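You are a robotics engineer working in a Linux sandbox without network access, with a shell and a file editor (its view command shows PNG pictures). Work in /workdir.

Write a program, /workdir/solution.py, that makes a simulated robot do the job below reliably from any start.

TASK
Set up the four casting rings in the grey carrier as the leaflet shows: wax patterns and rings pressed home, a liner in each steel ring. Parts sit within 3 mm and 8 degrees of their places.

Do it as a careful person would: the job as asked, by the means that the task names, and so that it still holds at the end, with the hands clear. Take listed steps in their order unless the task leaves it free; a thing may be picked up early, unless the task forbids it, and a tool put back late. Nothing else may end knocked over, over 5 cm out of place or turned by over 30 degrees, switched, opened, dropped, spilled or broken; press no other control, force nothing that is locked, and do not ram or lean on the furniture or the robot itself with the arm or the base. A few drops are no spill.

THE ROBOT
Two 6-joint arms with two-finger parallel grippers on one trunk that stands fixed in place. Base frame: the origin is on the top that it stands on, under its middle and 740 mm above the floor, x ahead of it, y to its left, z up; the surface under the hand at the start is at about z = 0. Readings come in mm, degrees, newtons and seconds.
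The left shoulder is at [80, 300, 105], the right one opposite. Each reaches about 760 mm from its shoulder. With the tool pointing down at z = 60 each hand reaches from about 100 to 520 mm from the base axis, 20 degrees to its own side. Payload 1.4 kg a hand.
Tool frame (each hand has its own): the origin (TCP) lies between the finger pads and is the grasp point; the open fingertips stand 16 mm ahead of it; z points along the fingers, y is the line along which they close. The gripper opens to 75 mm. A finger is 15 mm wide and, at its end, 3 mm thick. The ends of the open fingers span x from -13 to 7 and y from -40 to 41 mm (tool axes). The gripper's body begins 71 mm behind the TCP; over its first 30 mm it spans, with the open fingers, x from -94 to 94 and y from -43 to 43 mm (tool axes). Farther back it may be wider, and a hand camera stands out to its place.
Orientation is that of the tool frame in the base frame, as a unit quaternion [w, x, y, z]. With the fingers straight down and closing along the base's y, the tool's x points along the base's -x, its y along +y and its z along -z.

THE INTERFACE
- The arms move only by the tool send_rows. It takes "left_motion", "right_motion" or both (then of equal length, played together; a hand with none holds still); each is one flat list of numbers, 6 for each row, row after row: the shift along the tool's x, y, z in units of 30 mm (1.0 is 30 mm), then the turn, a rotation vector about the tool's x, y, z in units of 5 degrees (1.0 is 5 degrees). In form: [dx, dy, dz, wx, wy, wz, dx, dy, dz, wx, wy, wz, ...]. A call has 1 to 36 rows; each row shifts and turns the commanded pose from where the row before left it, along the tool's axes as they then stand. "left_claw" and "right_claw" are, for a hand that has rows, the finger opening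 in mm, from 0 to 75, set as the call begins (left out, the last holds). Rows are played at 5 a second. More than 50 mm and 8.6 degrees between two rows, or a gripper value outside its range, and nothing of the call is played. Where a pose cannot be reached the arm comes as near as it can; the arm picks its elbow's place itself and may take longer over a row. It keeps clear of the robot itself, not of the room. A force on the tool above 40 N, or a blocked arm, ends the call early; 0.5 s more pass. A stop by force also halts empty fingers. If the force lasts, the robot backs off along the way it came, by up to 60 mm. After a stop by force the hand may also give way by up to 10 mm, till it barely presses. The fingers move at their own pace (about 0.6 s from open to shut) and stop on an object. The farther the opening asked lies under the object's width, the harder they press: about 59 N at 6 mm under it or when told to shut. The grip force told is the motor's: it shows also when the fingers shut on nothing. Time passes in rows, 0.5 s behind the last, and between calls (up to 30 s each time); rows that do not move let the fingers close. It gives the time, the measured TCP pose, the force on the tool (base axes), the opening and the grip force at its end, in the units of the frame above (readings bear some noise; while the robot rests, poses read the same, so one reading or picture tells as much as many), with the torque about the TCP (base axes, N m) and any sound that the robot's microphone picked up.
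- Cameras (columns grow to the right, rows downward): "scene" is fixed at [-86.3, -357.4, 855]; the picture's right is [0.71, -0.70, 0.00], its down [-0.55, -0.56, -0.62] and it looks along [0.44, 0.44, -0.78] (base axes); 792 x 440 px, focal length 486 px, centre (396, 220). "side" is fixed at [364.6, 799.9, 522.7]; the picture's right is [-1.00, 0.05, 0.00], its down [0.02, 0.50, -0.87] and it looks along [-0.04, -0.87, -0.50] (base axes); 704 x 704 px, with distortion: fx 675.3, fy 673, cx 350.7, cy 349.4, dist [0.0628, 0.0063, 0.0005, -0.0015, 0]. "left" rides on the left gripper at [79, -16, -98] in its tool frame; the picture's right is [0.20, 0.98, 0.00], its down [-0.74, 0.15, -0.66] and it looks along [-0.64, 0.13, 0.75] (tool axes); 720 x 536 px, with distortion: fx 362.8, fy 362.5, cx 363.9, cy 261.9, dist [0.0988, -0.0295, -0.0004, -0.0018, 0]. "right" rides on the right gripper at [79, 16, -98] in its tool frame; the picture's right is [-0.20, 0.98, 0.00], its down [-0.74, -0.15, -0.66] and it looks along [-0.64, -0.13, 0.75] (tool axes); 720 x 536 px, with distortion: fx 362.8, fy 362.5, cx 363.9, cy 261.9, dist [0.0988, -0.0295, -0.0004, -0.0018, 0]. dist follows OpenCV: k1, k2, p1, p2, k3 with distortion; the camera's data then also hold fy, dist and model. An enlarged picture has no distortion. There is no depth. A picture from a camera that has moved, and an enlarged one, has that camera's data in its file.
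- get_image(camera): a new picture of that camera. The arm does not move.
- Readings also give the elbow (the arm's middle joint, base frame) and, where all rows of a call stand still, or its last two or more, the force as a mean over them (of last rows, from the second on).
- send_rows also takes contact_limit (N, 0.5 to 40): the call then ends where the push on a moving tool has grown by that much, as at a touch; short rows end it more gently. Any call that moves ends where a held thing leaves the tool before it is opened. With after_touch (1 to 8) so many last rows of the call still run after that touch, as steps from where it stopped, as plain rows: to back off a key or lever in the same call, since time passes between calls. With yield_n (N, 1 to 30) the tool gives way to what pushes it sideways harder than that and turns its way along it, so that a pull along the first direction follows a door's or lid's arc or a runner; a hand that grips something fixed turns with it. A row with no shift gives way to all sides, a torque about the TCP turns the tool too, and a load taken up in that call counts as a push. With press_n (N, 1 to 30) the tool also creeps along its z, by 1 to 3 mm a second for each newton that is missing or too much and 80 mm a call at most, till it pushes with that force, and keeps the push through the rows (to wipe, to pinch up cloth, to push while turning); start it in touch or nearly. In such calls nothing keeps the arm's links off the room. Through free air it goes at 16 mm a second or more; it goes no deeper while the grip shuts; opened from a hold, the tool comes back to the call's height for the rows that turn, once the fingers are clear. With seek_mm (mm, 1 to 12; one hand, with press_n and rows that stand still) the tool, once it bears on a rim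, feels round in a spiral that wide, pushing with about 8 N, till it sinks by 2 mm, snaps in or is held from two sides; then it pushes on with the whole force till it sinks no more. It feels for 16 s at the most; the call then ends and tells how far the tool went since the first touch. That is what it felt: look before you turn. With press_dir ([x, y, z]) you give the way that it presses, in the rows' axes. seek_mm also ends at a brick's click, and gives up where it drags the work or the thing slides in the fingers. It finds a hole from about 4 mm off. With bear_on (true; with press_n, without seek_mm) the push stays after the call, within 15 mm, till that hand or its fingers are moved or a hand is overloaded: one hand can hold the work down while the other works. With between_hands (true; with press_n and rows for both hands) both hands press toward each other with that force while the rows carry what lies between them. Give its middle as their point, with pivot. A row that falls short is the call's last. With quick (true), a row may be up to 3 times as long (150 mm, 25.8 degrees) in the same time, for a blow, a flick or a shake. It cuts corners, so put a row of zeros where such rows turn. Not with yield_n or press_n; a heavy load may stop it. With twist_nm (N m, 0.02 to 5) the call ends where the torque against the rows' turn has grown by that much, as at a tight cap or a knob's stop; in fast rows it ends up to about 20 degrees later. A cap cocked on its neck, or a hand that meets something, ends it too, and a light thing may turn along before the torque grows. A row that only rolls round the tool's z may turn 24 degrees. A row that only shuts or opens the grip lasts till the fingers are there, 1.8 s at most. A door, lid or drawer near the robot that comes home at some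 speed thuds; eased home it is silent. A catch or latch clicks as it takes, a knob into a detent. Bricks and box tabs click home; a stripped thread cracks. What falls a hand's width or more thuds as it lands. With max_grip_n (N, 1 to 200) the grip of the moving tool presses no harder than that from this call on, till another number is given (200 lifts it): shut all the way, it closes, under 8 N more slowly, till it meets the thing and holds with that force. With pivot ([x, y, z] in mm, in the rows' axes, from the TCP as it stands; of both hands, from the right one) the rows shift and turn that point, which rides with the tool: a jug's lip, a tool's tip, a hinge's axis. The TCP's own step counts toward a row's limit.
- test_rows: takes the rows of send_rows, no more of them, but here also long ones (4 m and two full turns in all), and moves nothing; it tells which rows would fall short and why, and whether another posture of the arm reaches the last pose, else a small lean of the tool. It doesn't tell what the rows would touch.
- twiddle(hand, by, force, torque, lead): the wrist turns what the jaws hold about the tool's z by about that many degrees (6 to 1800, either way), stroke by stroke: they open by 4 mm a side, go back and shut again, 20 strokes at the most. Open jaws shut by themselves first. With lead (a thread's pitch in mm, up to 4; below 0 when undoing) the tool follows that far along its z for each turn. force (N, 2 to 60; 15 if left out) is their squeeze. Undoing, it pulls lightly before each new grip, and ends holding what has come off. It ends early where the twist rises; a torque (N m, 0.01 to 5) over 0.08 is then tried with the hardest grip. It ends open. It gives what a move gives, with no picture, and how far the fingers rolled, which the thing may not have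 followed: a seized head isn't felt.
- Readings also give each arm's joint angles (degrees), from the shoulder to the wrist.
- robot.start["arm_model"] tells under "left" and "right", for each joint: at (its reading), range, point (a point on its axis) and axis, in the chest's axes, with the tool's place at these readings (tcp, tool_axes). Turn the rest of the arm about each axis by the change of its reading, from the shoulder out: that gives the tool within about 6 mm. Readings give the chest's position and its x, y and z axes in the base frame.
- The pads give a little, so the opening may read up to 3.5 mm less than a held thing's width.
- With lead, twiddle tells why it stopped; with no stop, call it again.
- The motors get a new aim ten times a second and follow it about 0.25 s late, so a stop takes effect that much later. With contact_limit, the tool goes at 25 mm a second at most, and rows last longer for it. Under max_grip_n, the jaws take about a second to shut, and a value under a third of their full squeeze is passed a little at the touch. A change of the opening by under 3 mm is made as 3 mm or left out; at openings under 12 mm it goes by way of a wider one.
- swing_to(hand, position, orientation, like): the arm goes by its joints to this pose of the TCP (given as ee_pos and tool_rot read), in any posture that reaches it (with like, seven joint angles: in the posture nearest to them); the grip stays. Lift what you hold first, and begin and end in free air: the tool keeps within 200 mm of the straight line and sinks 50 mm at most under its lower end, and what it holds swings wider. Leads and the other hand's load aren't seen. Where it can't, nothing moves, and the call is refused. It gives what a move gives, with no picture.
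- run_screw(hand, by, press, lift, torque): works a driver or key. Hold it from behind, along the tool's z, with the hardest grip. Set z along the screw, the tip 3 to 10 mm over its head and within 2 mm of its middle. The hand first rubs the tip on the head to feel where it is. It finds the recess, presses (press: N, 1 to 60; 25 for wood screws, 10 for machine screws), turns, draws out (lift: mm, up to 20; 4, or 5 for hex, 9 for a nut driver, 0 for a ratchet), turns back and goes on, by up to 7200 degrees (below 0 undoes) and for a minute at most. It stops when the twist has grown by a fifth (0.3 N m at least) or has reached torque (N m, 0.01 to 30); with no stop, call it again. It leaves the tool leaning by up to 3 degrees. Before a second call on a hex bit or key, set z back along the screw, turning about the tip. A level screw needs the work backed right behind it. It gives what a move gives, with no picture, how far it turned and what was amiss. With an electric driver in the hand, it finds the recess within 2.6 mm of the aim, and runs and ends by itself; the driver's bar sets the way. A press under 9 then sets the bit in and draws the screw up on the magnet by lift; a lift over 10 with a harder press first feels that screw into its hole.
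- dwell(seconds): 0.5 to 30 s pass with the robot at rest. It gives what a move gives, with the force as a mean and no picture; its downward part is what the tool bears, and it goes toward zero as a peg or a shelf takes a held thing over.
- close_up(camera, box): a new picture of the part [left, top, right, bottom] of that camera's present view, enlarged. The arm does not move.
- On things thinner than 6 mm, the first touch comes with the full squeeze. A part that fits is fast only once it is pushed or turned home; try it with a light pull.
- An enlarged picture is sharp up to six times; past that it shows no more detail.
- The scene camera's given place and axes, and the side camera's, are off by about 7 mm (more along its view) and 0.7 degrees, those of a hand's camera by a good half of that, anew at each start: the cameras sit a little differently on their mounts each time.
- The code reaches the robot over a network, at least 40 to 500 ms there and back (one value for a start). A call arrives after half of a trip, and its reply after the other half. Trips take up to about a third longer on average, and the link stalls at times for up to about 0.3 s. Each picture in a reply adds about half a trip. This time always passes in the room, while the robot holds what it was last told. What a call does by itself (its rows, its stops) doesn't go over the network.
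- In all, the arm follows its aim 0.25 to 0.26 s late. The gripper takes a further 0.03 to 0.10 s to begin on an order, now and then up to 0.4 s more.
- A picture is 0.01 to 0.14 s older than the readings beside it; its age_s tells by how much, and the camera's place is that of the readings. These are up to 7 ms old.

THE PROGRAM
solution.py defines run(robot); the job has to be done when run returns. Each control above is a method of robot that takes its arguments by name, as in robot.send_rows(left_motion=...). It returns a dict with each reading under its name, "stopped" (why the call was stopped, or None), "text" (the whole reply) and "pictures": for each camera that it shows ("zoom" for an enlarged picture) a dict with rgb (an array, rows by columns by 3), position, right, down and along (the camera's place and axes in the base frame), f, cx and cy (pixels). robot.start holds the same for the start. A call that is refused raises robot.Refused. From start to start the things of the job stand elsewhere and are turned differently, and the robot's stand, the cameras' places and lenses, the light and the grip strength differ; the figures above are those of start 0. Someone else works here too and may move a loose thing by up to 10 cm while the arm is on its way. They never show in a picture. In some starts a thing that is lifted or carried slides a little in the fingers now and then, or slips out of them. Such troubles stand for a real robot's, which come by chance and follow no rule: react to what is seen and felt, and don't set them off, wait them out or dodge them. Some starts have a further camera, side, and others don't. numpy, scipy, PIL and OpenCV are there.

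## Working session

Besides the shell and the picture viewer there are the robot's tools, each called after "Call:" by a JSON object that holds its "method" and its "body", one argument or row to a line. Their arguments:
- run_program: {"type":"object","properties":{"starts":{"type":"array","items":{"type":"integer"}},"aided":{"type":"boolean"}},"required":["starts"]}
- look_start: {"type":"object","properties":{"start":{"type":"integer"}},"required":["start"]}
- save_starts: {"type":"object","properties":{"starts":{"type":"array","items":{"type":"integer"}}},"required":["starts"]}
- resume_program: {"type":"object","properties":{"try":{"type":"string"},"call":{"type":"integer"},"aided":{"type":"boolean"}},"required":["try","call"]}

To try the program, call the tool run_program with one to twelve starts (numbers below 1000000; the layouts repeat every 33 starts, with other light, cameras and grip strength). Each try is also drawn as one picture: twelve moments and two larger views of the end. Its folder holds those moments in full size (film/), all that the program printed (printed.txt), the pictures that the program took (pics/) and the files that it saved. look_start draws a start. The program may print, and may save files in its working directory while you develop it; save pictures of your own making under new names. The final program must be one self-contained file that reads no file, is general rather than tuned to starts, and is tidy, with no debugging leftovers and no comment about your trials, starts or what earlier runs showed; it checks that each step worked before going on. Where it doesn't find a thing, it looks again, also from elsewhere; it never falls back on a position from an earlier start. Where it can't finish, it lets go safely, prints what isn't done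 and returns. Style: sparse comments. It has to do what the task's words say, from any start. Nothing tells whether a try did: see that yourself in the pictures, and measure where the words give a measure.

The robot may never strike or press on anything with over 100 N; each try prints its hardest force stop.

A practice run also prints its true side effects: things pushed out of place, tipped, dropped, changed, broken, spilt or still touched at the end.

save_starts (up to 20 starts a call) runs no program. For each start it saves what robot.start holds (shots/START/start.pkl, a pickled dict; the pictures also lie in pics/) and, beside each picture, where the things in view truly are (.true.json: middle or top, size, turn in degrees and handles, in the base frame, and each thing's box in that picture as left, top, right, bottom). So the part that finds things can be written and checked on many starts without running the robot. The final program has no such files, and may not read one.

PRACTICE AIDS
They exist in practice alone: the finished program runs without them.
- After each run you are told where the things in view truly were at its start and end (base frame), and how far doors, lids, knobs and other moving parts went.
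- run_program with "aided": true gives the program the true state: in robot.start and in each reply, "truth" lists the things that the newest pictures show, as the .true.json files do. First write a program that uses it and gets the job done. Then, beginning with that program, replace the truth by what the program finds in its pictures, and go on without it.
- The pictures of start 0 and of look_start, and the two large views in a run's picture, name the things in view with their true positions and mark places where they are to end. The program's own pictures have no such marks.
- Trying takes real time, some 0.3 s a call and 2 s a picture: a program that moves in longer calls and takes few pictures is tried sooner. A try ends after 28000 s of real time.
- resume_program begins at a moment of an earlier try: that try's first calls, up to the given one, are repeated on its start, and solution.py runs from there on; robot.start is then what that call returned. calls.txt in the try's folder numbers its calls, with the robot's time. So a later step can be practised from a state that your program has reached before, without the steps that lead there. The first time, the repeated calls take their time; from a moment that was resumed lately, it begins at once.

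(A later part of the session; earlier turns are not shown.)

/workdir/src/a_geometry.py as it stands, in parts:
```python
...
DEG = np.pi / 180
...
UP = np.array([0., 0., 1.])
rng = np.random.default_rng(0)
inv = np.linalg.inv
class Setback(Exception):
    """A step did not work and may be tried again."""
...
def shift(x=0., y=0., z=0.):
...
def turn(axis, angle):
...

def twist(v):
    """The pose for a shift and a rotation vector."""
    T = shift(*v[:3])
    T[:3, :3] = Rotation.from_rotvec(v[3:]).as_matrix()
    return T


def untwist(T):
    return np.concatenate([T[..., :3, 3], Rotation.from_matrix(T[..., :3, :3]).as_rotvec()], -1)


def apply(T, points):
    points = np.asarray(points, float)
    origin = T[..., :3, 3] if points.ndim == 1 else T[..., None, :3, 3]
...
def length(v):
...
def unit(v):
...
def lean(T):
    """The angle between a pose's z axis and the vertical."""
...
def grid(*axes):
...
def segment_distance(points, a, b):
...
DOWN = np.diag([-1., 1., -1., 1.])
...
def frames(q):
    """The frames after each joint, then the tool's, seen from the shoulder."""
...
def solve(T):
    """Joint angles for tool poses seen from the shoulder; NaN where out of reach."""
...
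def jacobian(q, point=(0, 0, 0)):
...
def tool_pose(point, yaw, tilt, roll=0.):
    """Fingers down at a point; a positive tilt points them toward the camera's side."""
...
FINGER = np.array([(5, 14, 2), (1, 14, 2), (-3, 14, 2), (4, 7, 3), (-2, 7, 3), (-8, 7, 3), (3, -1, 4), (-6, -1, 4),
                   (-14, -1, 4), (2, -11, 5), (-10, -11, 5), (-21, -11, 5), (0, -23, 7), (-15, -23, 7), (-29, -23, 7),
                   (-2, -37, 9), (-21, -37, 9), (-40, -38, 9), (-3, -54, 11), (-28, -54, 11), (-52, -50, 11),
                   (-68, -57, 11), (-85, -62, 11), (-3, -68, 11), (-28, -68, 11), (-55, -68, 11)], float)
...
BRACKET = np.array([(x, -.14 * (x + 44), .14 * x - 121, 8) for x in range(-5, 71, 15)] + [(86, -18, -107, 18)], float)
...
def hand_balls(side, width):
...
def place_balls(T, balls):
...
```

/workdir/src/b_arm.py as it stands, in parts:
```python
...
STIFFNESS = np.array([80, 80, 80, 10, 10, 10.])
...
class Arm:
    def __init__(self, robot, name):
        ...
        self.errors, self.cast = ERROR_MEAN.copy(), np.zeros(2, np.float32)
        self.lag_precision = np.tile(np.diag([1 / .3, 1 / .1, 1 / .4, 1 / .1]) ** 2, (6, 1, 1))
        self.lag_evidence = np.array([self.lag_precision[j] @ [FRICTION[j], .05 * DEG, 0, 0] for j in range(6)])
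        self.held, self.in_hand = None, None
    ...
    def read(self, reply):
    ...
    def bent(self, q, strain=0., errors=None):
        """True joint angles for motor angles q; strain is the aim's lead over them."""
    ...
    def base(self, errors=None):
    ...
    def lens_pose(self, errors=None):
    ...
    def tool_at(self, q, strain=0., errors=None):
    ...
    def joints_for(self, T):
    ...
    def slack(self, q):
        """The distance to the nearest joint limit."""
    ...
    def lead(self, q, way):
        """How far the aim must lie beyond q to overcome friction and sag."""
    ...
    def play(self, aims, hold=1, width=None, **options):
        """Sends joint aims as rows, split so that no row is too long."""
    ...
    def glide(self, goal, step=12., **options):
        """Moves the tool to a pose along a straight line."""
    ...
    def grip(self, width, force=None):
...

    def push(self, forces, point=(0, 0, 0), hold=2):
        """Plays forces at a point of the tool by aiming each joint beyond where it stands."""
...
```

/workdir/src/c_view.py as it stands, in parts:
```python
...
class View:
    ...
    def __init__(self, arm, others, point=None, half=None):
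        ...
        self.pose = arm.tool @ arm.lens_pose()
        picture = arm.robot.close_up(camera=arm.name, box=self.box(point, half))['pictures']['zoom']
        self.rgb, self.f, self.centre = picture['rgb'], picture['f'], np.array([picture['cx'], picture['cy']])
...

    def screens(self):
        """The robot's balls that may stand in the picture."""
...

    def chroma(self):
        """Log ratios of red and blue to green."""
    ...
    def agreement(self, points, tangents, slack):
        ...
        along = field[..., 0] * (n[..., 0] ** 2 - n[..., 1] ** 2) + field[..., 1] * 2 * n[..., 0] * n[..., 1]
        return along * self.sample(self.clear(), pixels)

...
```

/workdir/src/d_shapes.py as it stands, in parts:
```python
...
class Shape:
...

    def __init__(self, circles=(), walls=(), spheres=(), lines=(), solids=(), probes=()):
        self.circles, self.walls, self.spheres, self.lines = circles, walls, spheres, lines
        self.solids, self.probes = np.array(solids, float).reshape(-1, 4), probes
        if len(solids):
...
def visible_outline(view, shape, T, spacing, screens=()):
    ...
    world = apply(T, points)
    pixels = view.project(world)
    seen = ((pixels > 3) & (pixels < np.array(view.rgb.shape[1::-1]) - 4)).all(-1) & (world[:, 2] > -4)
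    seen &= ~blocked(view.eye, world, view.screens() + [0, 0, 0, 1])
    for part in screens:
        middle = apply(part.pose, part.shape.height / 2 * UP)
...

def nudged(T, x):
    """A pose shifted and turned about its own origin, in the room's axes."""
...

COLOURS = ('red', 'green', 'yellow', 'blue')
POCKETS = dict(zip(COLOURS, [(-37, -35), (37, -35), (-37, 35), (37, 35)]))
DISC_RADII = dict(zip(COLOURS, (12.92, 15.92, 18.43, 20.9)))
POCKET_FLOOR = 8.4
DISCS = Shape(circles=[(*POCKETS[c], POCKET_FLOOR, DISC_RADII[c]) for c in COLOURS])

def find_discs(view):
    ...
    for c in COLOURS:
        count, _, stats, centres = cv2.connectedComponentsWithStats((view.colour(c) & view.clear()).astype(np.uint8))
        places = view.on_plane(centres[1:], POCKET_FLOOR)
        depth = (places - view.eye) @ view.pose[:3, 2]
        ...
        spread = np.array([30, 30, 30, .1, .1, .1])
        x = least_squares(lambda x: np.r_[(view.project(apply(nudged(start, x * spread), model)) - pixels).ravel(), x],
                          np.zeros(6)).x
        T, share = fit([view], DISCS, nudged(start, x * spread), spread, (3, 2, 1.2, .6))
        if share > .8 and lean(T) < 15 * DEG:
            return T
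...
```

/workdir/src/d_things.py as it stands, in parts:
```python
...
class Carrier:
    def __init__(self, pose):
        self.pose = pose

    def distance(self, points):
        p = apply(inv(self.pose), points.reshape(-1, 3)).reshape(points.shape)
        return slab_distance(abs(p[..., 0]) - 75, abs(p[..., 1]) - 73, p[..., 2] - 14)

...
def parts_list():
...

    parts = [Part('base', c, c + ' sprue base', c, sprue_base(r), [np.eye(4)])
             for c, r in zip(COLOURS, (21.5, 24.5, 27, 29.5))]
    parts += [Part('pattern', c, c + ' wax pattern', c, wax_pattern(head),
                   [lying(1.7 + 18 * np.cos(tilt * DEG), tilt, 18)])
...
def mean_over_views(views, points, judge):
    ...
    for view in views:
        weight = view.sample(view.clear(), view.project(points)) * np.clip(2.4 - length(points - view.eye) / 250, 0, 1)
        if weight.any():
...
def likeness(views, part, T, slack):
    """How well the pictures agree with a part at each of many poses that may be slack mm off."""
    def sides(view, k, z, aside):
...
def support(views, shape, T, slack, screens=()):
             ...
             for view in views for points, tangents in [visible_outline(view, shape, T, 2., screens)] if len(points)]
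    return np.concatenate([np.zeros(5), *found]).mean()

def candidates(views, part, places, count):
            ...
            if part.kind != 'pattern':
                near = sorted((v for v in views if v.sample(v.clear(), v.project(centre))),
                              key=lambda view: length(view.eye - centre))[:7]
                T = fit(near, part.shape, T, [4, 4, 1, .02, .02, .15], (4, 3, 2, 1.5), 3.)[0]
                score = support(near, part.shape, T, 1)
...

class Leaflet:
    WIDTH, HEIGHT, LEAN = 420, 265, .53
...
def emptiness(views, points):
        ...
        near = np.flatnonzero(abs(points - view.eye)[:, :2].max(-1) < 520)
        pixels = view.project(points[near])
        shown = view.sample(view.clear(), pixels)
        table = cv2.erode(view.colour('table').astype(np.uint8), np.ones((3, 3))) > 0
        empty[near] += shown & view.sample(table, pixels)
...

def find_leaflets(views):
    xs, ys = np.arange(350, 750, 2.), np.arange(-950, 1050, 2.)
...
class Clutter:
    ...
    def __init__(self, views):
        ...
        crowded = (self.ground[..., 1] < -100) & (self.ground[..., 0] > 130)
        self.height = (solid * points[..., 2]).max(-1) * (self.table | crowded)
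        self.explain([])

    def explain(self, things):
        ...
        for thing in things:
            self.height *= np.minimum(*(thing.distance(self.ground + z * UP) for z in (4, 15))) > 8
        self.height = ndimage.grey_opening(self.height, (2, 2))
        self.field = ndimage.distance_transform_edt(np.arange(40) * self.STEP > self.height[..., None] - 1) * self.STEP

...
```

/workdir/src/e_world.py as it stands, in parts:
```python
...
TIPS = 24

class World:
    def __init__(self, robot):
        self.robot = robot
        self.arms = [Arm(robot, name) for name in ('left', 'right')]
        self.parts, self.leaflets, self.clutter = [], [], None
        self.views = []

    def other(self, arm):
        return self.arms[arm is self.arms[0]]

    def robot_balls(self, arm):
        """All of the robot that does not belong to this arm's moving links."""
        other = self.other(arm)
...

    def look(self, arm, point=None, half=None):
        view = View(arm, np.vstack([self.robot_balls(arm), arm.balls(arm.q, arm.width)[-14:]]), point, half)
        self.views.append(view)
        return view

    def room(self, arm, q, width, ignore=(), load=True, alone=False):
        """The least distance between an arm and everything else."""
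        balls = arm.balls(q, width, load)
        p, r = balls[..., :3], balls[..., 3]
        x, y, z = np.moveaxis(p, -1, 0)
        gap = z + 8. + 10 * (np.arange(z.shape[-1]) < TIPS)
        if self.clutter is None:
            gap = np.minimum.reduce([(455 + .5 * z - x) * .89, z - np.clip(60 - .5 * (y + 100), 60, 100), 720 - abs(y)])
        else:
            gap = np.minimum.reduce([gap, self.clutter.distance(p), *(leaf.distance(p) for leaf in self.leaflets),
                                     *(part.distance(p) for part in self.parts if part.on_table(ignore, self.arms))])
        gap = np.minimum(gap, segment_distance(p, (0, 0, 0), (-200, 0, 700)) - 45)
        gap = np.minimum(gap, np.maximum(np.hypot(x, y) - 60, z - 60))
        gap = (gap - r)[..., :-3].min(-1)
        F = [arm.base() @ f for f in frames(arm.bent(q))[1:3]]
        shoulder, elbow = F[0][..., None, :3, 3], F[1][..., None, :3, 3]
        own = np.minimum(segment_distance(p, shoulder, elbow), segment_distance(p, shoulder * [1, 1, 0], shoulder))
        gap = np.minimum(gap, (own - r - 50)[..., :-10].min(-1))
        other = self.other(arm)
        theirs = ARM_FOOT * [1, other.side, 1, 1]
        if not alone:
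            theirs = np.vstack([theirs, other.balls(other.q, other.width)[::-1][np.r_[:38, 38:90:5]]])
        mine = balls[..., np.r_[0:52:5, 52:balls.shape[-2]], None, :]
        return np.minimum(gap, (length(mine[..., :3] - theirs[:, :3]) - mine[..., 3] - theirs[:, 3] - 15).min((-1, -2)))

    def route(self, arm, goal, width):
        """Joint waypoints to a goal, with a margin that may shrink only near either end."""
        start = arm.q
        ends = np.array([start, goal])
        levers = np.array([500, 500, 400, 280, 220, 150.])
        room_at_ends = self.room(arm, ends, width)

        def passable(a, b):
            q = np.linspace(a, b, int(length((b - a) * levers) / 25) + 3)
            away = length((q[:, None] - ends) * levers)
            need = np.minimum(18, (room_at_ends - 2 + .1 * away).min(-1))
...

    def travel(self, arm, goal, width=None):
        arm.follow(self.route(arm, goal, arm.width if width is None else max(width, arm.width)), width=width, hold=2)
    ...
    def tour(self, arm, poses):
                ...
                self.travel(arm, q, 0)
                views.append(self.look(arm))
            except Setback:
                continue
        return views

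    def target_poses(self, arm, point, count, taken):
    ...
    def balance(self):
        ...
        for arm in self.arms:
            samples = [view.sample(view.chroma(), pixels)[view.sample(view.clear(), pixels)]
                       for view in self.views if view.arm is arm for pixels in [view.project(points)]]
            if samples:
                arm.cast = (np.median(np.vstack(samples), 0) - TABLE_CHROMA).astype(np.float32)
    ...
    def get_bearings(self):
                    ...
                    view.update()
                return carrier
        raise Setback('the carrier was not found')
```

View /workdir/m1.png

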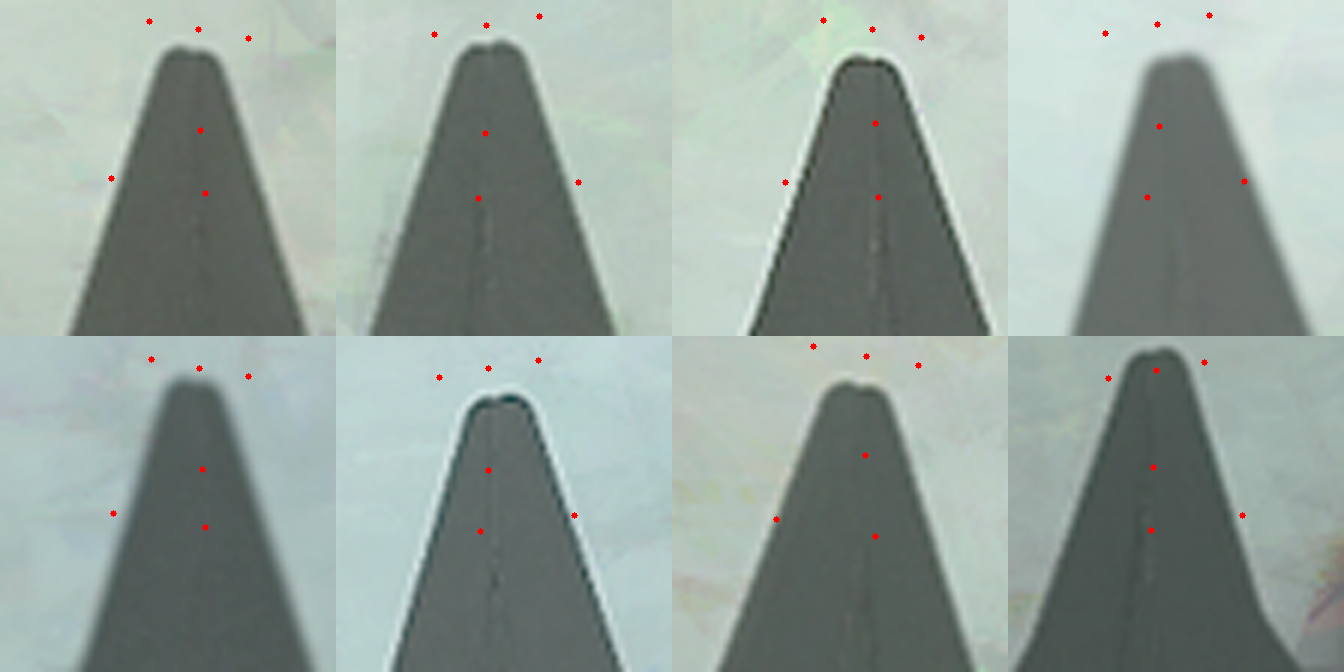

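```bash
cd /workdir/src; python3 - <<'E'
def sub(f,*pairs):
    s=open(f).read()
    for a,b in zip(pairs[::2],pairs[1::2]):
        assert s.count(a)==1,(f,a,s.count(a))
        s=s.replace(a,b)
    open(f,'w').write(s)
def cut(f,a,b,new):
    s=open(f).read();i=s.index(a);j=s.index(b,i) if b else len(s)
    open(f,'w').write(s[:i]+new+s[j:])
open('/workdir/src/ed.py','w').write('''def sub(f,*pairs):
    f='/workdir/src/'+f
    s=open(f).read()
    for a,b in zip(pairs[::2],pairs[1::2]):
        assert s.count(a)==1,(f,a,s.count(a))
        s=s.replace(a,b)
    open(f,'w').write(s)
def cut(f,a,b,new):
    f='/workdir/src/'+f
    s=open(f).read();i=s.index(a);j=s.index(b,i) if b else len(s)
    open(f,'w').write(s[:i]+new+s[j:])
''')
cut('a_geometry.py','def twist(v)','def untwist','''def twist(v):
    """The pose for a shift and a rotation vector."""
    T = shift(*v[..., :3].T)
    T[..., :3, :3] = Rotation.from_rotvec(v[..., 3:]).as_matrix()
    return T


def nudged(T, x, pivot):
    """A pose shifted and turned in the frame of a pivot."""
    return pivot @ twist(x) @ inv(pivot) @ T


''')
cut('c_view.py','    def screens(self)','    def chroma','''    def robot_depth(self):
        """For each pixel, the depth from which on the robot hides things."""
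        def make():
            image = np.full(self.rgb.shape[:2], 1e6, np.float32)
            hand = place_balls(self.pose @ inv(self.arm.lens_pose()), hand_balls(self.arm.side, self.width))
            balls = np.vstack([hand[:-len(BRACKET)], self.others])
            depths = (balls[:, :3] - self.eye) @ self.pose[:3, 2]
            for depth, *centre, radius in sorted(np.c_[depths, balls][depths > 25].tolist(), reverse=True):
                size = (1.15 * radius + 1.2) * self.f / depth * (length(centre - self.eye) / depth) ** .7
                cv2.circle(image, np.clip(self.project(centre), -1e4, 1e4).astype(int).tolist(), int(size), depth, -1)
            image[:4] = image[-4:] = image[:, :4] = image[:, -4:] = -1e6
            return image
        return self.cached('depth', make)

    def shows(self, points):
        return self.sample(self.robot_depth(), self.project(points)) > (points - self.eye) @ self.pose[:3, 2]

''')
sub('c_view.py','return along * self.sample(self.clear(), pixels)','return along * self.shows(points)')
cut('d_shapes.py','    pixels = view.project(world)','    for part in screens','''    seen = view.shows(world) & (world[:, 2] > -4)
''')
cut('d_shapes.py','def nudged','COLOURS =','''def fit(views, shape, T, pivot, spread, windows, spacing=2., screens=()):
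    """Pulls a shape's outline onto the nearest edges. Gives its pose and the share of the outline that matches."""
    start, x, spread = T, np.zeros(6), np.asarray(spread, float)
    for window in windows:
        T, matches, total = nudged(start, x, pivot), [], 0
        for view in views:
            points, tangents = visible_outline(view, shape, T, spacing, screens)
            if len(points) < 8:
                continue
            reach = max(window * view.f / length(T[:3, 3] - view.eye), 1.8)
            pixels, normals = view.normals(apply(T, points), tangents @ T[:3, :3].T)
            offset, found = view.nearest_edges(pixels, normals, reach)
            matches.append((view, points[found], pixels[found] + offset[found, None] * normals[found],
                            normals[found] * 3.5 / reach))
            total += len(points)
        if sum(len(m[1]) for m in matches) < 8:
            return start, 0.

        def misses(x):
            T = nudged(start, x, pivot)
            return np.concatenate([((view.project(apply(T, points)) - edges) * normals).sum(-1)
                                   for view, points, edges, normals in matches])

        for _ in range(4):
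            miss = misses(x)
            J = np.array([misses(x + step) - miss for step in np.diag(spread) * 1e-3]).T * 1e3
            weighted = J.T * .25 / (1 + miss ** 2)
            x = x - spread * np.linalg.solve(weighted @ J + np.eye(6), weighted @ miss + x / spread)
    return nudged(start, x, pivot), (abs(misses(x)) < 1.5).sum() / total


''')
sub('d_shapes.py','''        count, _, stats, centres = cv2.connectedComponentsWithStats((view.colour(c) & view.clear()).astype(np.uint8))
''','''        _, _, stats, centres = cv2.connectedComponentsWithStats(np.uint8(view.colour(c) & (view.robot_depth() > 1e5)))
''','''        x = least_squares(lambda x: np.r_[(view.project(apply(nudged(start, x * spread), model)) - pixels).ravel(), x],
                          np.zeros(6)).x
        T, share = fit([view], DISCS, nudged(start, x * spread), spread, (3, 2, 1.2, .6))
''','''        x = least_squares(lambda x: np.r_[(view.project(apply(start @ twist(x * spread), model)) - pixels).ravel(), x],
                          np.zeros(6)).x
        T, share = fit([view], DISCS, start @ twist(x * spread), start, spread, (3, 2, 1.2, .6))
''',"def __init__(self, circles=(), walls=(), spheres=(), lines=(), solids=(), probes=()):","def __init__(self, circles=(), walls=(), spheres=(), lines=(), solids=()):",
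"self.solids, self.probes = np.array(solids, float).reshape(-1, 4), probes","self.solids = np.array(solids, float).reshape(-1, 4)")
sub('d_things.py','view.sample(view.clear(), view.project(points)) * np.clip','view.shows(points) * np.clip',
'''near = sorted((v for v in views if v.sample(v.clear(), v.project(centre))),
                              key=lambda view: length(view.eye - centre))[:7]
                T = fit(near, part.shape, T, [4,''','''near = sorted((v for v in views if v.shows(centre)), key=lambda view: length(view.eye - centre))[:7]
                T = fit(near, part.shape, T, shift(*centre), [4,''',
'''        pixels = view.project(points[near])
        shown = view.sample(view.clear(), pixels)
''','''        pixels = view.project(points[near])
        shown = view.sample(view.robot_depth(), pixels) > 1e5
''',"np.concatenate([np.zeros(5), *found]).mean()","np.concatenate([np.zeros(len(views) and 25), *found]).mean() if found else 0.",
'''        self.height = (solid * points[..., 2]).max(-1) * (self.table | crowded)
''','''        self.height = (solid * points[..., 2]).max(-1) * (self.table | crowded)
        self.height = np.where(self.ground[..., 0] < 130, np.minimum(self.height, 5), self.height)
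''','''            self.height *= np.minimum(*(thing.distance(self.ground + z * UP) for z in (4, 15))) > 8
        self.height = ndimage.grey_opening(self.height, (2, 2))
''','''            margin = 18 if isinstance(thing, Leaflet) else 8
            self.height *= np.minimum(*(thing.distance(self.ground + z * UP) for z in (4, 15))) > margin
        blobs = ndimage.label(ndimage.binary_opening(self.height > 0, np.ones((3, 3))))[0]
        large = (blobs > 0) & (np.bincount(blobs.ravel())[blobs] > 30)
        self.height = ndimage.grey_opening(self.height, (2, 2)) * ndimage.binary_dilation(large)
''')
sub('d_things.py',"np.concatenate([np.zeros(len(views) and 25), *found]).mean() if found else 0.","np.concatenate([np.zeros(25), *found]).mean()",
'''class Leaflet:''','''def measure(views, part, T, pivot, spread, screens=()):
    """Searches around a pose, then fits. Gives the part's pose and the share of its outline that matches."""
    x = np.zeros(6)
    for scale in (1, .6, .3):
        trials = x + rng.normal(size=(1200, 6)) * scale
        scores = likeness(views, part, nudged(T, trials * spread, pivot), 2.5 * scale) - .008 * (trials ** 2).sum(-1)
        x = trials[np.argsort(-scores)[:8]].mean(0)
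    fits = [fit(views, part.shape, start, pivot, spread, (2, 1.2, .7, .4), 1., screens)
            for start in (T, nudged(T, x * spread, pivot))]
    return max(fits, key=lambda pair: pair[1])


class Leaflet:''',
'''    def __init__(self, pose):
        self.pose = pose

    def distance(self, points):
        p = apply(inv(self.pose), points.reshape(-1, 3)).reshape(points.shape)
        return slab_distance(abs(p[..., 0]) - 75''','''    shape = Shape(circles=DISCS.circles + [(*POCKETS[c], 14, BASE_RADII[c] + .75) for c in COLOURS],
                  lines=[((75 * s, -60, 14), (75 * s, 60, 14)) for s in (-1, 1)]
                  + [((-62, 73 * s, 14), (62, 73 * s, 14)) for s in (-1, 1)])

    def __init__(self, pose):
        self.pose = pose

    def distance(self, points):
        p = apply(inv(self.pose), points.reshape(-1, 3)).reshape(points.shape)
        return slab_distance(abs(p[..., 0]) - 75''',
'''    parts = [Part('base', c, c + ' sprue base', c, sprue_base(r), [np.eye(4)])
             for c, r in zip(COLOURS, (21.5, 24.5, 27, 29.5))]
''','''    parts = [Part('base', c, c + ' sprue base', c, sprue_base(BASE_RADII[c]), [np.eye(4)]) for c in COLOURS]
''')
sub('d_shapes.py','POCKET_FLOOR = 8.4\n','BASE_RADII = dict(zip(COLOURS, (21.5, 24.5, 27, 29.5)))\nPOCKET_FLOOR = 8.4\n')

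# ---- world
cut('e_world.py','class World:','    def other(','''class World:
    def __init__(self, robot):
        self.robot = robot
        self.arms = [Arm(robot, name) for name in ('left', 'right')]
        self.parts, self.leaflets, self.clutter, self.carrier = parts_list(), [], None, None
        self.views = []

    def loose(self, ignore=()):
        """The parts whose place is known and that no hand holds."""
        return [p for p in self.parts if p.pose is not None and p not in ignore and all(p is not a.held for a in self.arms)]

''')
cut('e_world.py','    def look(self','    def travel(','''    def look(self, arm, point=None, half=None):
        return View(arm, np.vstack([self.robot_balls(arm), arm.balls(arm.q, arm.width)[-14:]]), point, half)

    def apart(self, balls, arm, q):
        """The distance between balls and an arm at given joint angles."""
        theirs = arm.balls(q, arm.width)
        mine, theirs = (b[..., np.r_[0:52:5, 52:b.shape[-2]], :] for b in (balls, theirs))
        return (length(mine[..., None, :3] - theirs[:, :3]) - mine[..., None, 3] - theirs[:, 3]).min((-1, -2))

    def room(self, arm, q, width, ignore=(), load=True, alone=False):
        """The least distance between an arm and everything else. Fingertips may touch the table and the carrier."""
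        balls = arm.balls(q, width, load)
        p, r = balls[..., :3], balls[..., 3]
        x, y, z = np.moveaxis(p, -1, 0)
        if self.clutter is None:
            gap = np.minimum.reduce([(455 + .5 * z - x) * .89, z - np.clip(60 - .5 * (y + 100), 60, 100), 720 - abs(y)])
        else:
            gap = np.minimum(z, self.carrier.distance(p)) + 4 + 16 * (np.arange(z.shape[-1]) < TIPS)
            for thing in [self.clutter] + self.leaflets + self.loose(ignore):
                gap = np.minimum(gap, thing.distance(p))
        gap = np.minimum(gap, segment_distance(p, (0, 0, 0), (-200, 0, 700)) - 45)
        gap = np.minimum(gap, np.maximum(np.hypot(x, y) - 60, z - 60))
        gap = np.minimum(gap, segment_distance(p, (60, -300 * arm.side, 0), (60, -300 * arm.side, 100)) - 60)
        gap = (gap - r)[..., :-3].min(-1)
        F = [arm.base() @ f for f in frames(arm.bent(q))[1:3]]
        shoulder, elbow = F[0][..., None, :3, 3], F[1][..., None, :3, 3]
        own = np.minimum(segment_distance(p, shoulder, elbow), segment_distance(p, shoulder * [1, 1, 0], shoulder))
        gap = np.minimum(gap, (own - r - 50)[..., :-10].min(-1))
        other = self.other(arm)
        return gap if alone else np.minimum(gap, self.apart(balls, other, other.q) - 15)

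    def margins(self, arm, q, width):
        """The room, and the height over anything that may have been put on the table unseen."""
        balls = arm.balls(q, width)[..., :-5, :]
        return np.stack([self.room(arm, q, width), (balls[..., 2] - balls[..., 3]).min(-1) - 32], -1)

    def route(self, arm, goal, width):
        """Joint waypoints to a goal, with margins that may shrink only near either end."""
        start = arm.q
        ends = np.array([start, goal])
        levers = np.array([500, 500, 400, 280, 220, 150.])
        at_ends = self.margins(arm, ends, width)

        def passable(a, b):
            q = np.linspace(a, b, int(length((b - a) * levers) / 25) + 3)
            away = length((q[:, None] - ends) * levers)[..., None]
            return (self.margins(arm, q, width) > np.minimum(18, (at_ends - 2 + .1 * away).min(1))).all()

        if passable(start, goal):
            return [goal]
        trees = [[start]], [[goal]]
        for k in range(400):
            t = (k % 2, rng.uniform())[k > 11]
            T = arm.tool_at(start + t * (goal - start))
            q = arm.joints_for(shift(z=rng.uniform(20, 100)) @ T) if k < 12 else \\
                start + t * (goal - start) + rng.normal([0, -8, -12, 0, 0, 0], 6 + k / 20) * DEG * [1, 1, 1, 1.5, 1.5, 2]
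            q = np.clip(q, arm.low + 3 * DEG, arm.high - 3 * DEG)
            if np.isnan(q).any() or self.margins(arm, q, width).min() < (18, 10)[k % 3 == 2]:
                continue
            found = []
            for tree in trees:
                near = sorted(tree, key=lambda path: length((path[-1] - q) * levers))[:2]
                path = next((path for path in [tree[0]] + near if passable(path[-1], q)), None)
                if path:
                    tree.append(path + [q])
                    found.append(path)
            if len(found) == 2:
                return found[0][1:] + [q] + found[1][::-1]
        raise Setback('no free way')

''')
sub('e_world.py','''                views.append(self.look(arm))
            except Setback:
                continue
''','''                views.append(self.look(arm))
            except Setback:
                continue
        self.views += views
''','''            samples = [view.sample(view.chroma(), pixels)[view.sample(view.clear(), pixels)]
                       for view in self.views if view.arm is arm for pixels in [view.project(points)]]
''','''            samples = [view.sample(view.chroma(), view.project(points))[view.shows(points)]
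                       for view in self.views if view.arm is arm]
''','''                return carrier
        raise Setback('the carrier was not found')
''','''                return carrier
        raise Setback('the carrier was not found')

    def map_table(self):
        self.carrier = Carrier(self.get_bearings())
        self.leaflets, self.clutter = find_leaflets(self.views), Clutter(self.views)
        self.find(self.parts, self.views)
        self.clutter.explain([self.carrier] + self.leaflets + self.loose())
        self.views = []

    def find(self, parts, views):
        """Searches pictures for parts, wherever nothing else is known to be."""
        for part in parts:
            part.pose = None
        places = grid(np.arange(-30, 660, 3.), np.arange(-400, 800, 3.), [0.])
        places = places[self.clutter.on_table(places)]
        for patterns in (False, True):
            for thing in [self.carrier] + self.leaflets + self.loose():
                places = places[thing.distance(places + 10 * UP) > 3]
            found = [(score, part, T) for part in parts if (part.kind == 'pattern') == patterns
                     for score, T in candidates(views, part, places, 3)]
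            for score, part, T in sorted(found, key=lambda entry: -entry[0]):
                free = all(other.distance(apply(T, part.middle) * [1, 1, .5]) > 3 for other in self.loose())
                if part.pose is None and score > .25 and free:
                    part.pose = T

    def viewpoints(self, arm, point, size):
        """Joint angles from which the camera sees all around a point, and the places of the camera."""
        q, eyes, around = [], [], point + grid([-size, 0, size], [-size, 0, size], [0])
        for near, far in ((150, 250), (220, 340), (320, 520)):
            more = look_poses(arm, point, (near, far), 5000, (-60, 35))[:700]
            for pose in more[self.margins(arm, more, 0).min(-1) > 14][:250]:
                seen, eye = self.sees(arm, pose, around)
                rays = np.linspace(point + 15 * unit(eye - point), eye, 25)
                if seen.all() and all(thing.distance(rays).min() > 8 for thing in self.leaflets):
                    q, eyes = q + [pose], eyes + [eye]
            if len(q) > 25:
                break
        return np.reshape(q, (-1, 6)), np.reshape(eyes, (-1, 3))
''')
sub('b_arm.py','''    def push(self''','''    def lower(self, point, height):
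        """Lowers a point of the tool with the shoulder alone, which is the steadiest way. Gives how far it stays above."""
        for attempt in range(3):
            above = apply(self.tool, point)[2] - height
            if above < .7:
                break
            change = -min(above, 12 if attempt == 0 else 3) / jacobian(self.bent(self.q), point)[2, 1]
            self.step_joints(change * np.eye(6)[1])
        return apply(self.tool, point)[2] - height

    def arc(self, point):
        """How a point of the tool drifts for each mm that the shoulder lowers it."""
        drift = self.base()[:3, :3] @ jacobian(self.bent(self.q), point)[:3, 1]
        return drift / -drift[2]

    def line_up(self, point, goal, above, attitude, tolerance):
        """Brings a point of the tool to where lowering takes it to the goal."""
        arc = self.arc(point)
        weights = np.array([[1, 0, arc[0]], [0, 1, arc[1]], [0, 0, .25 * tolerance]])
        return self.settle(point, goal - arc * above, weights, tolerance, attitude)

    def push(self''')
cut('b_arm.py','    def push(self',None,'''    def press(self, goal, point, force):
        """Pushes straight down at a point of the tool, by aiming each joint beyond a goal as far as its spring asks."""
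        q = self.joints_for(goal)
        rest = q + self.lead(q, np.zeros(6))
        bend = -force / 1000 * jacobian(self.bent(q), point)[2] / STIFFNESS
        self.play(np.vstack([np.linspace(self.aim, rest, 4)[1:], np.linspace(rest, rest + bend, 11)[1:]]), hold=3)
        self.play(np.linspace(self.aim, self.q + self.lead(self.q, np.zeros(6)), 5)[1:], hold=2)
''')
E
cat > f_job.py <<'E'


# ---------------------------------------------------------------- the job

PAD = np.array([0., 0., 9.])
SPINS = np.arange(0, 360, 10) * DEG
# Heights in a part's own frame at which it is gripped; heights over the table of its seat and of the seat's mouth.
GRIP_HEIGHT = {'base': 15.5, 'pattern': 32, 'ring': 36, 'liner': 48}
SEAT_HEIGHT = {'base': POCKET_FLOOR, 'pattern': POCKET_FLOOR + 6, 'ring': POCKET_FLOOR + 4.7, 'liner': POCKET_FLOOR + 4.7}
MOUTH_HEIGHT = {'base': 14, 'pattern': POCKET_FLOOR + 22, 'ring': POCKET_FLOOR + 17, 'liner': POCKET_FLOOR + 58.7}
GRIP_FORCE = {'base': 20, 'pattern': 14, 'ring': 30, 'liner': 7}
LET_GO_HEIGHT = {'base': 0, 'pattern': 0, 'ring': 0, 'liner': 16}


def opening(part):
    return min(75, 2 * part.shape.radius + 18)


def grasps(part, pose):
    """Tool poses that take a part, the part's pose in the tool for each, and how much each is disliked."""
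    tools, poses, costs = [], [], []
    pad = np.array([-3., 0, 12]) if part.kind == 'pattern' else PAD
    if lean(pose) < 40 * DEG:
        tilts = {'base': (0, 15, 30), 'pattern': (0, 20, 40), 'ring': (0, 15, 30, 45), 'liner': (0, 15, 30)}[part.kind]
        yaws, tilts = grid(SPINS, np.unique(np.outer([-1, 1], tilts))).T
        tools = tool_pose(apply(pose, GRIP_HEIGHT[part.kind] * UP), yaws, tilts * DEG) @ shift(*-pad)
        return tools, inv(tools) @ pose, abs(tilts) / 5
    ends = [pose] if part.kind == 'pattern' else [pose, pose @ shift(z=part.shape.height) @ turn(X, np.pi)]
    for end in ends:
        for way, tilt in itertools.product((1, -1), (0, 15, 30, 34, 38, 42, 46)):
            yaw = np.arctan2(way * end[1, 2], way * end[0, 2])
            tool = tool_pose(apply(end, GRIP_HEIGHT[part.kind] * UP), yaw, way * tilt * DEG) @ shift(*-pad)
            if part.kind == 'pattern':
                tool[2, 3] -= (apply(tool, FINGER[:, [0, 0, 1]] * [1, 0, 1])[:, 2] - FINGER[:, 2]).min()
            tools, poses, costs = tools + [tool], poses + [inv(tool) @ end], costs + [0]
    return np.array(tools), np.array(poses), np.array(costs)


class Job(World):
    def part(self, kind, pocket):
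        return next(p for p in self.parts if (p.kind, p.pocket) == (kind, pocket))

    def holder(self, part):
        """The thing that a part goes into."""
        return self.carrier if part.kind == 'base' else self.part('ring' if part.kind == 'liner' else 'base', part.pocket)

    def seat(self, part):
        place = apply(self.carrier.pose, (*POCKETS[part.pocket], 0)) if part.kind == 'base' else \
            apply(self.holder(part).pose, self.holder(part).shape.height * UP)
        return shift(*place[:2], SEAT_HEIGHT[part.kind])

    def ease(self, arm, tools, width, ignore, rises=(0, 25, 55)):
        """The room that an arm has while it comes down to each tool pose; below zero where it can't."""
        q = np.array([arm.joints_for(shift(z=rise) @ tools) for rise in rises])
        ease = np.minimum((arm.slack(q).min(0) / DEG - 3) * 2, 15)
        for poses in q:
            if (ease > 0).any():
                ease[ease > 0] = np.minimum(ease[ease > 0], self.room(arm, poses[ease > 0], width, ignore, False, True))
        return np.where(ease > 0, ease, -99)

    def fitting(self, arm, part, in_hand):
        """The best tool pose for setting a held part into its seat, and the room there."""
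        tools = shift(z=LET_GO_HEIGHT[part.kind]) @ self.seat(part) @ turn(Z, SPINS) @ inv(in_hand)
        ease = self.ease(arm, tools, 2 * part.shape.radius + 10, [part, self.holder(part)], (0, 30, 70))
        ease = ease + abs(np.nan_to_num(arm.joints_for(tools)[:, 4])) * -2
        return tools[ease.argmax()], ease.max()

    def plan(self, part):
        """The arm and the grasp for a part, and a place on the table to bring it to first, if need be."""
        known = {}

        def fitting_ease(arm, in_hand):
            key = arm.name, *np.round(in_hand[:3, 2] * 20), *np.round(inv(in_hand)[2, 3:])
            if key not in known:
                known[key] = self.fitting(arm, part, in_hand)[1] if in_hand[2, 2] < -.45 else -99
            return known[key]

        def direct(pose):
            tools, holds, costs = grasps(part, pose)
            options = []
            for arm in self.arms:
                ease = np.array([fitting_ease(arm, hold) for hold in holds], float)
                if (ease > 0).any():
                    ease[ease > 0] = np.minimum(ease[ease > 0], self.ease(arm, tools[ease > 0], opening(part), [part]))
                k = (ease - costs).argmax()
                options.append((ease[k] - costs[k], ease[k], arm, tools[k]))
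            return max(options, key=lambda option: option[0])

        worth, ease, arm, tool = direct(part.pose)
        best = (worth + 6 if ease > 2.5 else -50, arm, tool, None)
        if best[0] < 11:
            tools, holds, costs = grasps(part, part.pose)
            takes = [(arm, self.ease(arm, tools, opening(part), [part])) for arm in self.arms]
            for move in self.free_moves(part):
                worth = direct(move @ part.pose)[0]
                for arm, ease in takes:
                    k = np.flatnonzero((ease > 1) & (np.minimum(ease - costs, worth) > best[0]))
                    if len(k):
                        both = np.minimum(ease[k], self.ease(arm, move @ tools[k], opening(part), [part])) - costs[k]
                        if min(both.max(), worth) > best[0]:
                            best = (min(both.max(), worth), arm, tools[k[both.argmax()]], move)
        note('plan', part.name, 'worth %.1f' % best[0], best[1].name, 'tilt %.0f' % (lean(best[2] @ DOWN) / DEG), best[3] is not None)
        if best[0] <= -50:
            raise Setback('no way to take it')
        return best[1:]

    def free_moves(self, part):
        """Moves in the table's plane that bring a part to a free place."""
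        places = np.c_[rng.uniform([170, -200], [440, 330], (1500, 2)), np.zeros(1500)]
        places[:, 1] += max(0, self.carrier.pose[1, 3] - 250)
        things = [self.carrier, self.clutter] + self.leaflets + self.loose([part])
        room = np.min([np.minimum(thing.distance(places + 10 * UP), thing.distance(places + 30 * UP)) for thing in things], 0)
        places = places[(room > part.shape.radius + 22) & self.clutter.on_table(places)][:160]
        return shift(*places.T) @ turn(Z, rng.uniform(0, 2 * np.pi, len(places))) @ shift(*-part.centre[:2])

    def inspect(self, part):
        """Measures a part on the table from two sides."""
        arm = min(self.arms, key=lambda arm: length(arm.shoulder[:3, 3] - part.centre))
        self.park(self.other(arm))
        q, eyes = self.viewpoints(arm, part.centre, 25)
        if not len(q):
            raise Setback('it cannot be seen')
        rays, views = unit(eyes - part.centre), []
        first = (rays[:, 2] - length(eyes - part.centre) / 500 - length(q - arm.q) / 15).argmax()
        second = (length(np.cross(rays, rays[first])) + .6 * rays[:, 2] - length(q - q[first]) / 12).argmax()
        for k in (first, second):
            self.travel(arm, q[k], 0)
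            views.append(self.look(arm, part.centre, 32 if part.kind == 'pattern' else 52))
        tilt = .25 if part.kind == 'pattern' else .02
        pose, share = measure(views, part, part.pose, shift(*part.centre), np.array([4, 4, 2, tilt, tilt, .2]))
        show('inspect', views, part, pose, share)
        if share < .5:
            raise Setback('not there')
        part.pose = pose

    def pick(self, arm, part, tool):
        self.park(self.other(arm))
        self.travel(arm, arm.joints_for(shift(z=55) @ tool), opening(part))
        view = self.look(arm, part.centre, 32 if part.kind == 'pattern' else 52)
        pose, share = measure([view], part, part.pose, shift(*part.centre), np.array([2, 2, .7, .01, .01, .03]))
        show('pregrasp', [view], part, pose, share)
        if share < .45:
            raise Setback('not there')
        tool = shift(*(apply(pose, part.middle) - part.centre) * [1, 1, part.kind != 'pattern']) @ tool
        part.pose = pose
        arm.glide(shift(z=7) @ tool)
        ok = arm.line_up(PAD, apply(tool, PAD), 7, tool, 1.)
        rest = arm.lower(PAD, apply(tool, PAD)[2])
        note('grasp miss', ok, untwist(inv(tool) @ arm.tool) * [1, 1, 1, 57, 57, 57], rest)
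        arm.grip(0, GRIP_FORCE[part.kind])
        arm.play([arm.aim], hold=2)
        note('width', arm.width, 2 * part.shape.radius)
        arm.held, arm.in_hand = part, inv(arm.tool) @ part.pose
        arm.glide(shift(z=55) @ arm.tool)
        self.feel(arm, [self.look(arm, apply(arm.tool @ arm.in_hand, part.middle), 45)], 1.)

    def feel(self, arm, views, doubt):
        """Measures the held part in the hand."""
        part, tool = arm.held, arm.tool
        spread = np.array([2, 1, 2, .03, .1, .03]) * doubt
        if part.kind == 'pattern':
            spread[[1, 3, 5]] *= (2, 5, 5)
        pose, share = measure(views, part, tool @ arm.in_hand, tool @ shift(*PAD), spread, self.loose())
        show('in hand', views, part, pose, share, untwist(inv(tool @ shift(*PAD)) @ pose @ inv(arm.in_hand) @ shift(*PAD)) * [1, 1, 1, 57, 57, 57])
        if share < .4:
            raise Setback('lost it')
        arm.in_hand, part.pose = inv(tool) @ pose, pose

    def anchored(self, arm, part, point):
        """A picture of a point whose camera is set right by the thing that the part goes into."""
        view, holder = self.look(arm, point, 62 if part.kind == 'base' else 48), self.holder(part)
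        screens = [p for p in self.parts if p.pose is not None and p is not holder and length(p.centre - point) < 160]
        pose, share = fit([view], holder.shape, holder.pose, shift(*point), [2, 2, 2, .003, .003, .003],
                          (3.5, 2, 1.2, .7, .4), 1., screens)
        show('anchor', [view], holder, pose, share, apply(pose @ inv(holder.pose), point) - point, screens=screens)
        if share < .4:
            raise Setback('its place has moved')
        view.robot_depth()
        view.offset = apply(pose @ inv(holder.pose), point) - point
        view.pose = shift(*-view.offset) @ view.pose
        return view

    def call_witness(self, arm, point):
        """Brings the other hand's camera to where it sees a point from the side. Tells whether it is there."""
        other = self.other(arm)
        q, eyes = self.viewpoints(other, point, 14)
        if not len(q):
            return False
        own = unit(point - (arm.tool @ arm.lens_pose())[:3, 3])
        rays = unit(point - eyes)
        worth = length(np.cross(rays, own)) - length(point - eyes) / 700 - abs(rays[:, 2] + .55)
        for rise in (-25, 70):
            pose = arm.joints_for(shift(z=rise) @ arm.tool)
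            worth[~(self.apart(other.balls(q, 0), arm, pose) > 25)] = -9
        steps = np.linspace(point + 35 * unit(eyes - point), point + 160 * unit(eyes - point), 15)
        for thing in self.loose():
            worth -= (thing.distance(steps).min(0) < 6) * .5
        if worth.max() < -8:
            return False
        self.travel(other, q[worth.argmax()], 0)
        note('witness', eyes[worth.argmax()] - point, worth.max())
        return True

    def sight(self, arms, part, point):
        """Measures the held part against its place. Gives the shift from the arm's reckoning to the pictures'."""
        arm = arms[0]
        part.pose = arm.tool @ arm.in_hand
        views = [self.anchored(each, part, point) for each in arms]
        tool = shift(*-views[0].offset) @ arm.tool
        spread = np.array([1.5, 1.5, 1.5, .02, .04, .02])
        pose, share = measure(views, part, tool @ arm.in_hand, tool @ shift(*PAD), spread, self.loose())
        show('sight', views, part, pose, share, untwist(inv(tool @ shift(*PAD)) @ pose @ inv(arm.in_hand) @ shift(*PAD)) * [1, 1, 1, 57, 57, 57], screens=self.loose())
        if share < .4:
            raise Setback('lost it')
        arm.in_hand, part.pose = inv(tool) @ pose, pose
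        return views[0].offset

    def upright(self, arm, place):
        """The tool pose nearest to the present one that holds the part upright at a place."""
        axis = (arm.tool @ arm.in_hand)[:3, 2]
        tool = twist(np.r_[0, 0, 0, unit(np.cross(axis, UP)) * np.arccos(min(axis[2], 1))]) @ arm.tool
        return shift(*place - (tool @ arm.in_hand)[:3, 3]) @ tool

    def insert(self, arm, part):
        tool, ease = self.fitting(arm, part, arm.in_hand)
        note('fitting', ease, 'tilt %.0f' % (lean(tool @ DOWN) / DEG))
        if ease < 1:
            raise Setback('no room for the hand')
        seat = self.seat(part)[:3, 3]
        mouth = np.r_[seat[:2], MOUTH_HEIGHT[part.kind]]
        over = max(mouth[2] + 22, 68 * (part.kind == 'ring'))
        self.travel(arm, arm.joints_for(shift(z=over - (tool @ arm.in_hand)[2, 3]) @ tool))
        offset = self.sight([arm], part, mouth + 15 * UP)
        arm.glide(self.upright(arm, mouth + offset - 6 * arm.arc(arm.in_hand[:3, 3])))
        arms = [arm] + [self.other(arm)] * self.call_witness(arm, mouth)
        tolerance = .45 if part.kind in ('base', 'liner') else .7
        for _ in range(5):
            offset = self.sight(arms, part, mouth + 5 * UP)
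            tip = arm.in_hand[:3, 3]
            above = part.pose[2, 3] - mouth[2]
            miss = length(part.pose[:3, 3] + above * arm.arc(tip) - mouth)
            note('miss %.2f above %.1f lean %.1f' % (miss, above, lean(part.pose) / DEG))
            if miss < tolerance + .15 and lean(part.pose) < 2.5 * DEG:
                break
            goal = self.upright(arm, mouth + offset - 5 * arm.arc(tip))
            if lean(part.pose) > 2 * DEG:
                arm.glide(goal)
            note('line up', arm.line_up(tip, mouth + offset, 5, goal, tolerance))
        rest = arm.lower(tip, mouth[2] + offset[2] - 5)
        note('lowered', rest, apply(arm.tool, tip) - offset - mouth)
        if rest > 2.5:
            raise Setback('it does not go in')
        goal = self.upright(arm, seat + offset + LET_GO_HEIGHT[part.kind] * UP)
        if part.kind == 'liner':
            arm.glide(goal, step=6)
        else:
            for force in (3, 12, 26)[:1 if part.kind == 'base' else 3]:
                arm.press(goal, tip, force)
                note('pressed', force, apply(arm.tool, tip) - offset - seat, arm.width)
        part.pose = shift(*-offset) @ arm.tool @ arm.in_hand
        self.let_go(arm)
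        views = [self.anchored(each, part, mouth + 15 * UP) for each in arms]
        screens = self.loose([part])
        pose, share = measure(views, part, shift(*seat), shift(*seat), np.array([1, 1, 3, .03, .03, .001]), screens)
        show('seated', views, part, pose, share, pose[:3, 3] - seat, lean(pose) / DEG, screens=screens)
        part.pose, part.placed = pose, True

    def let_go(self, arm):
        arm.grip(min(75, arm.width + 11), 200)
        arm.held = None
        arm.glide(shift(z=60) @ arm.tool)

    def set_down(self, arm, part, pose):
        """Lays the held part on the table."""
        tool = pose @ inv(arm.in_hand)
        self.travel(arm, arm.joints_for(shift(z=55) @ tool))
        arm.glide(shift(z=5) @ tool)
        note('set down', arm.lower(PAD, apply(tool, PAD)[2] - .5))
        part.pose = shift(z=tool[2, 3] - arm.tool[2, 3]) @ arm.tool @ arm.in_hand
        self.let_go(arm)

    def install(self, part):
        for _ in range(4):
            self.inspect(part)
            arm, tool, move = self.plan(part)
            lying = part.pose
            if move is not None and _ == 3:
                break
            tools, holds, _ = grasps(part, part.pose)
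            part.pose = tool @ holds[abs(tools - tool).sum((1, 2)).argmin()]
            self.pick(arm, part, tool)
            if move is None:
                return self.insert(arm, part)
            self.set_down(arm, part, move @ tool @ arm.in_hand)
E
cat > x_dev.py <<'E'


import os, pickle, time
np.set_printoptions(precision=1, suppress=True, linewidth=170)
LOG = dict(n=0, file=None, robot=None, part='')


def note(*a):
    with open('log.txt', 'a') as f:
        print('[%d]' % LOG['robot'].calls, *[round(float(x), 2) if isinstance(x, (float, np.floating)) else x for x in a], file=f)


def show(tag, views, part, pose, share, *extra, screens=()):
    LOG['n'] += 1
    ims = []
    for v in views:
        im = (255 * (v.rgb / 255.) ** .7).astype(np.uint8).copy()
        pts, _ = visible_outline(v, part.shape, pose, 2., screens)
        for p in v.project(apply(pose, pts)):
            cv2.circle(im, (int(round(p[0])), int(round(p[1]))), 1, (255, 0, 255), -1)
        cv2.putText(im, '%d %s %.2f' % (LOG['n'], tag, share), (8, 28), 0, .9, (255, 255, 255), 2)
        ims.append(cv2.resize(im, (720, 540)))
    cv2.imwrite('v%03d.jpg' % LOG['n'], np.hstack(ims)[..., ::-1])
    note('#%d' % LOG['n'], tag, 'share %.2f' % share, *extra)


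class Proxy:
    def __init__(self, robot, calls=0):
        self.r, self.calls, self.start, self.Refused = robot, calls, robot.start, robot.Refused

    def __getattr__(self, name):
        if name.startswith('__') or name == 'r':
            raise AttributeError(name)
        def call(**k):
            self.calls += 1
            reply = getattr(self.r, name)(**k)
            if name != 'close_up':
                text = reply['text']
                odd = [l for l in text.split('\n') if any(w in l for w in ('sound', 'click', 'thud', 'crack', 'hear'))]
                if reply['stopped'] or odd:
                    note('!!', name, reply['stopped'], odd)
                self.last = reply
            return reply
        return call


def freeze(o):
    if isinstance(o, (Part, Carrier, Leaflet, Clutter, Arm)):
        return {k: v for k, v in o.__dict__.items() if k in ('pose', 'placed', 'errors', 'cast', 'lag_precision', 'lag_evidence', 'aim', 'q', 'width', 'lens', 'in_hand', 'height', 'ground', 'table', 'bare')}


def checkpoint(w):
    d = dict(parts=[freeze(p) for p in w.parts], carrier=freeze(w.carrier), leaflets=[freeze(l) for l in w.leaflets],
             clutter=freeze(w.clutter), arms=[freeze(a) for a in w.arms], calls=w.robot.calls, start={k: v for k, v in w.robot.start.items() if k != 'pictures'})
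    pickle.dump(d, open('ck%d.pkl' % w.robot.calls, 'wb'))


def restore(path, robot):
    d = pickle.load(open(path, 'rb'))
    robot.start = dict(d['start'], pictures={n: a['lens'] for n, a in zip(('left', 'right'), d['arms'])})
    robot.calls = d['calls']
    w = Job(robot)
    for o, s in zip(w.parts + w.arms, d['parts'] + d['arms']):
        o.__dict__.update(s)
    w.carrier, w.leaflets = Carrier(d['carrier']['pose']), [Leaflet(l['pose']) for l in d['leaflets']]
    w.clutter = Clutter.__new__(Clutter)
    w.clutter.__dict__.update(d['clutter'])
    w.clutter.explain([])
    return w


def run(robot):
    import traceback
    robot = LOG['robot'] = Proxy(robot)
    t0 = time.time()
    if RESUME:
        w = restore(RESUME, robot)
    else:
        w = Job(robot)
        w.map_table()
    for k, part in enumerate(w.parts):
        if part.placed or k not in ONLY:
            continue
        checkpoint(w)
        note('=====', part.name, 't=%.0f' % (time.time() - t0))
        try:
            w.install(part)
        except Exception:
            note(traceback.format_exc())
            print(part.name, traceback.format_exc()[-300:])
            break
    checkpoint(w)
E
cat > mk.sh <<'E'
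# usage: mk.sh [resume checkpoint] [python expr of part indices]
cd /workdir/src; (cat [a-w]_*.py x_dev.py; echo; echo "RESUME='$1'"; echo "ONLY=${2:-range(14)}") > /workdir/solution.py
E
sh mk.sh "" "range(4)"; python3 -c "import ast;ast.parse(open('/workdir/solution.py').read())"; sed -i 's/\[a-w\]_\*/[a-x]_*/' fake.py; rm -f x1.py x_rec.py; ls
```

```text
a_geometry.py
b_arm.py
c_view.py
d_shapes.py
d_things.py
e_world.py
ed.py
f_job.py
fake.py
mk.sh
x_dev.py
```

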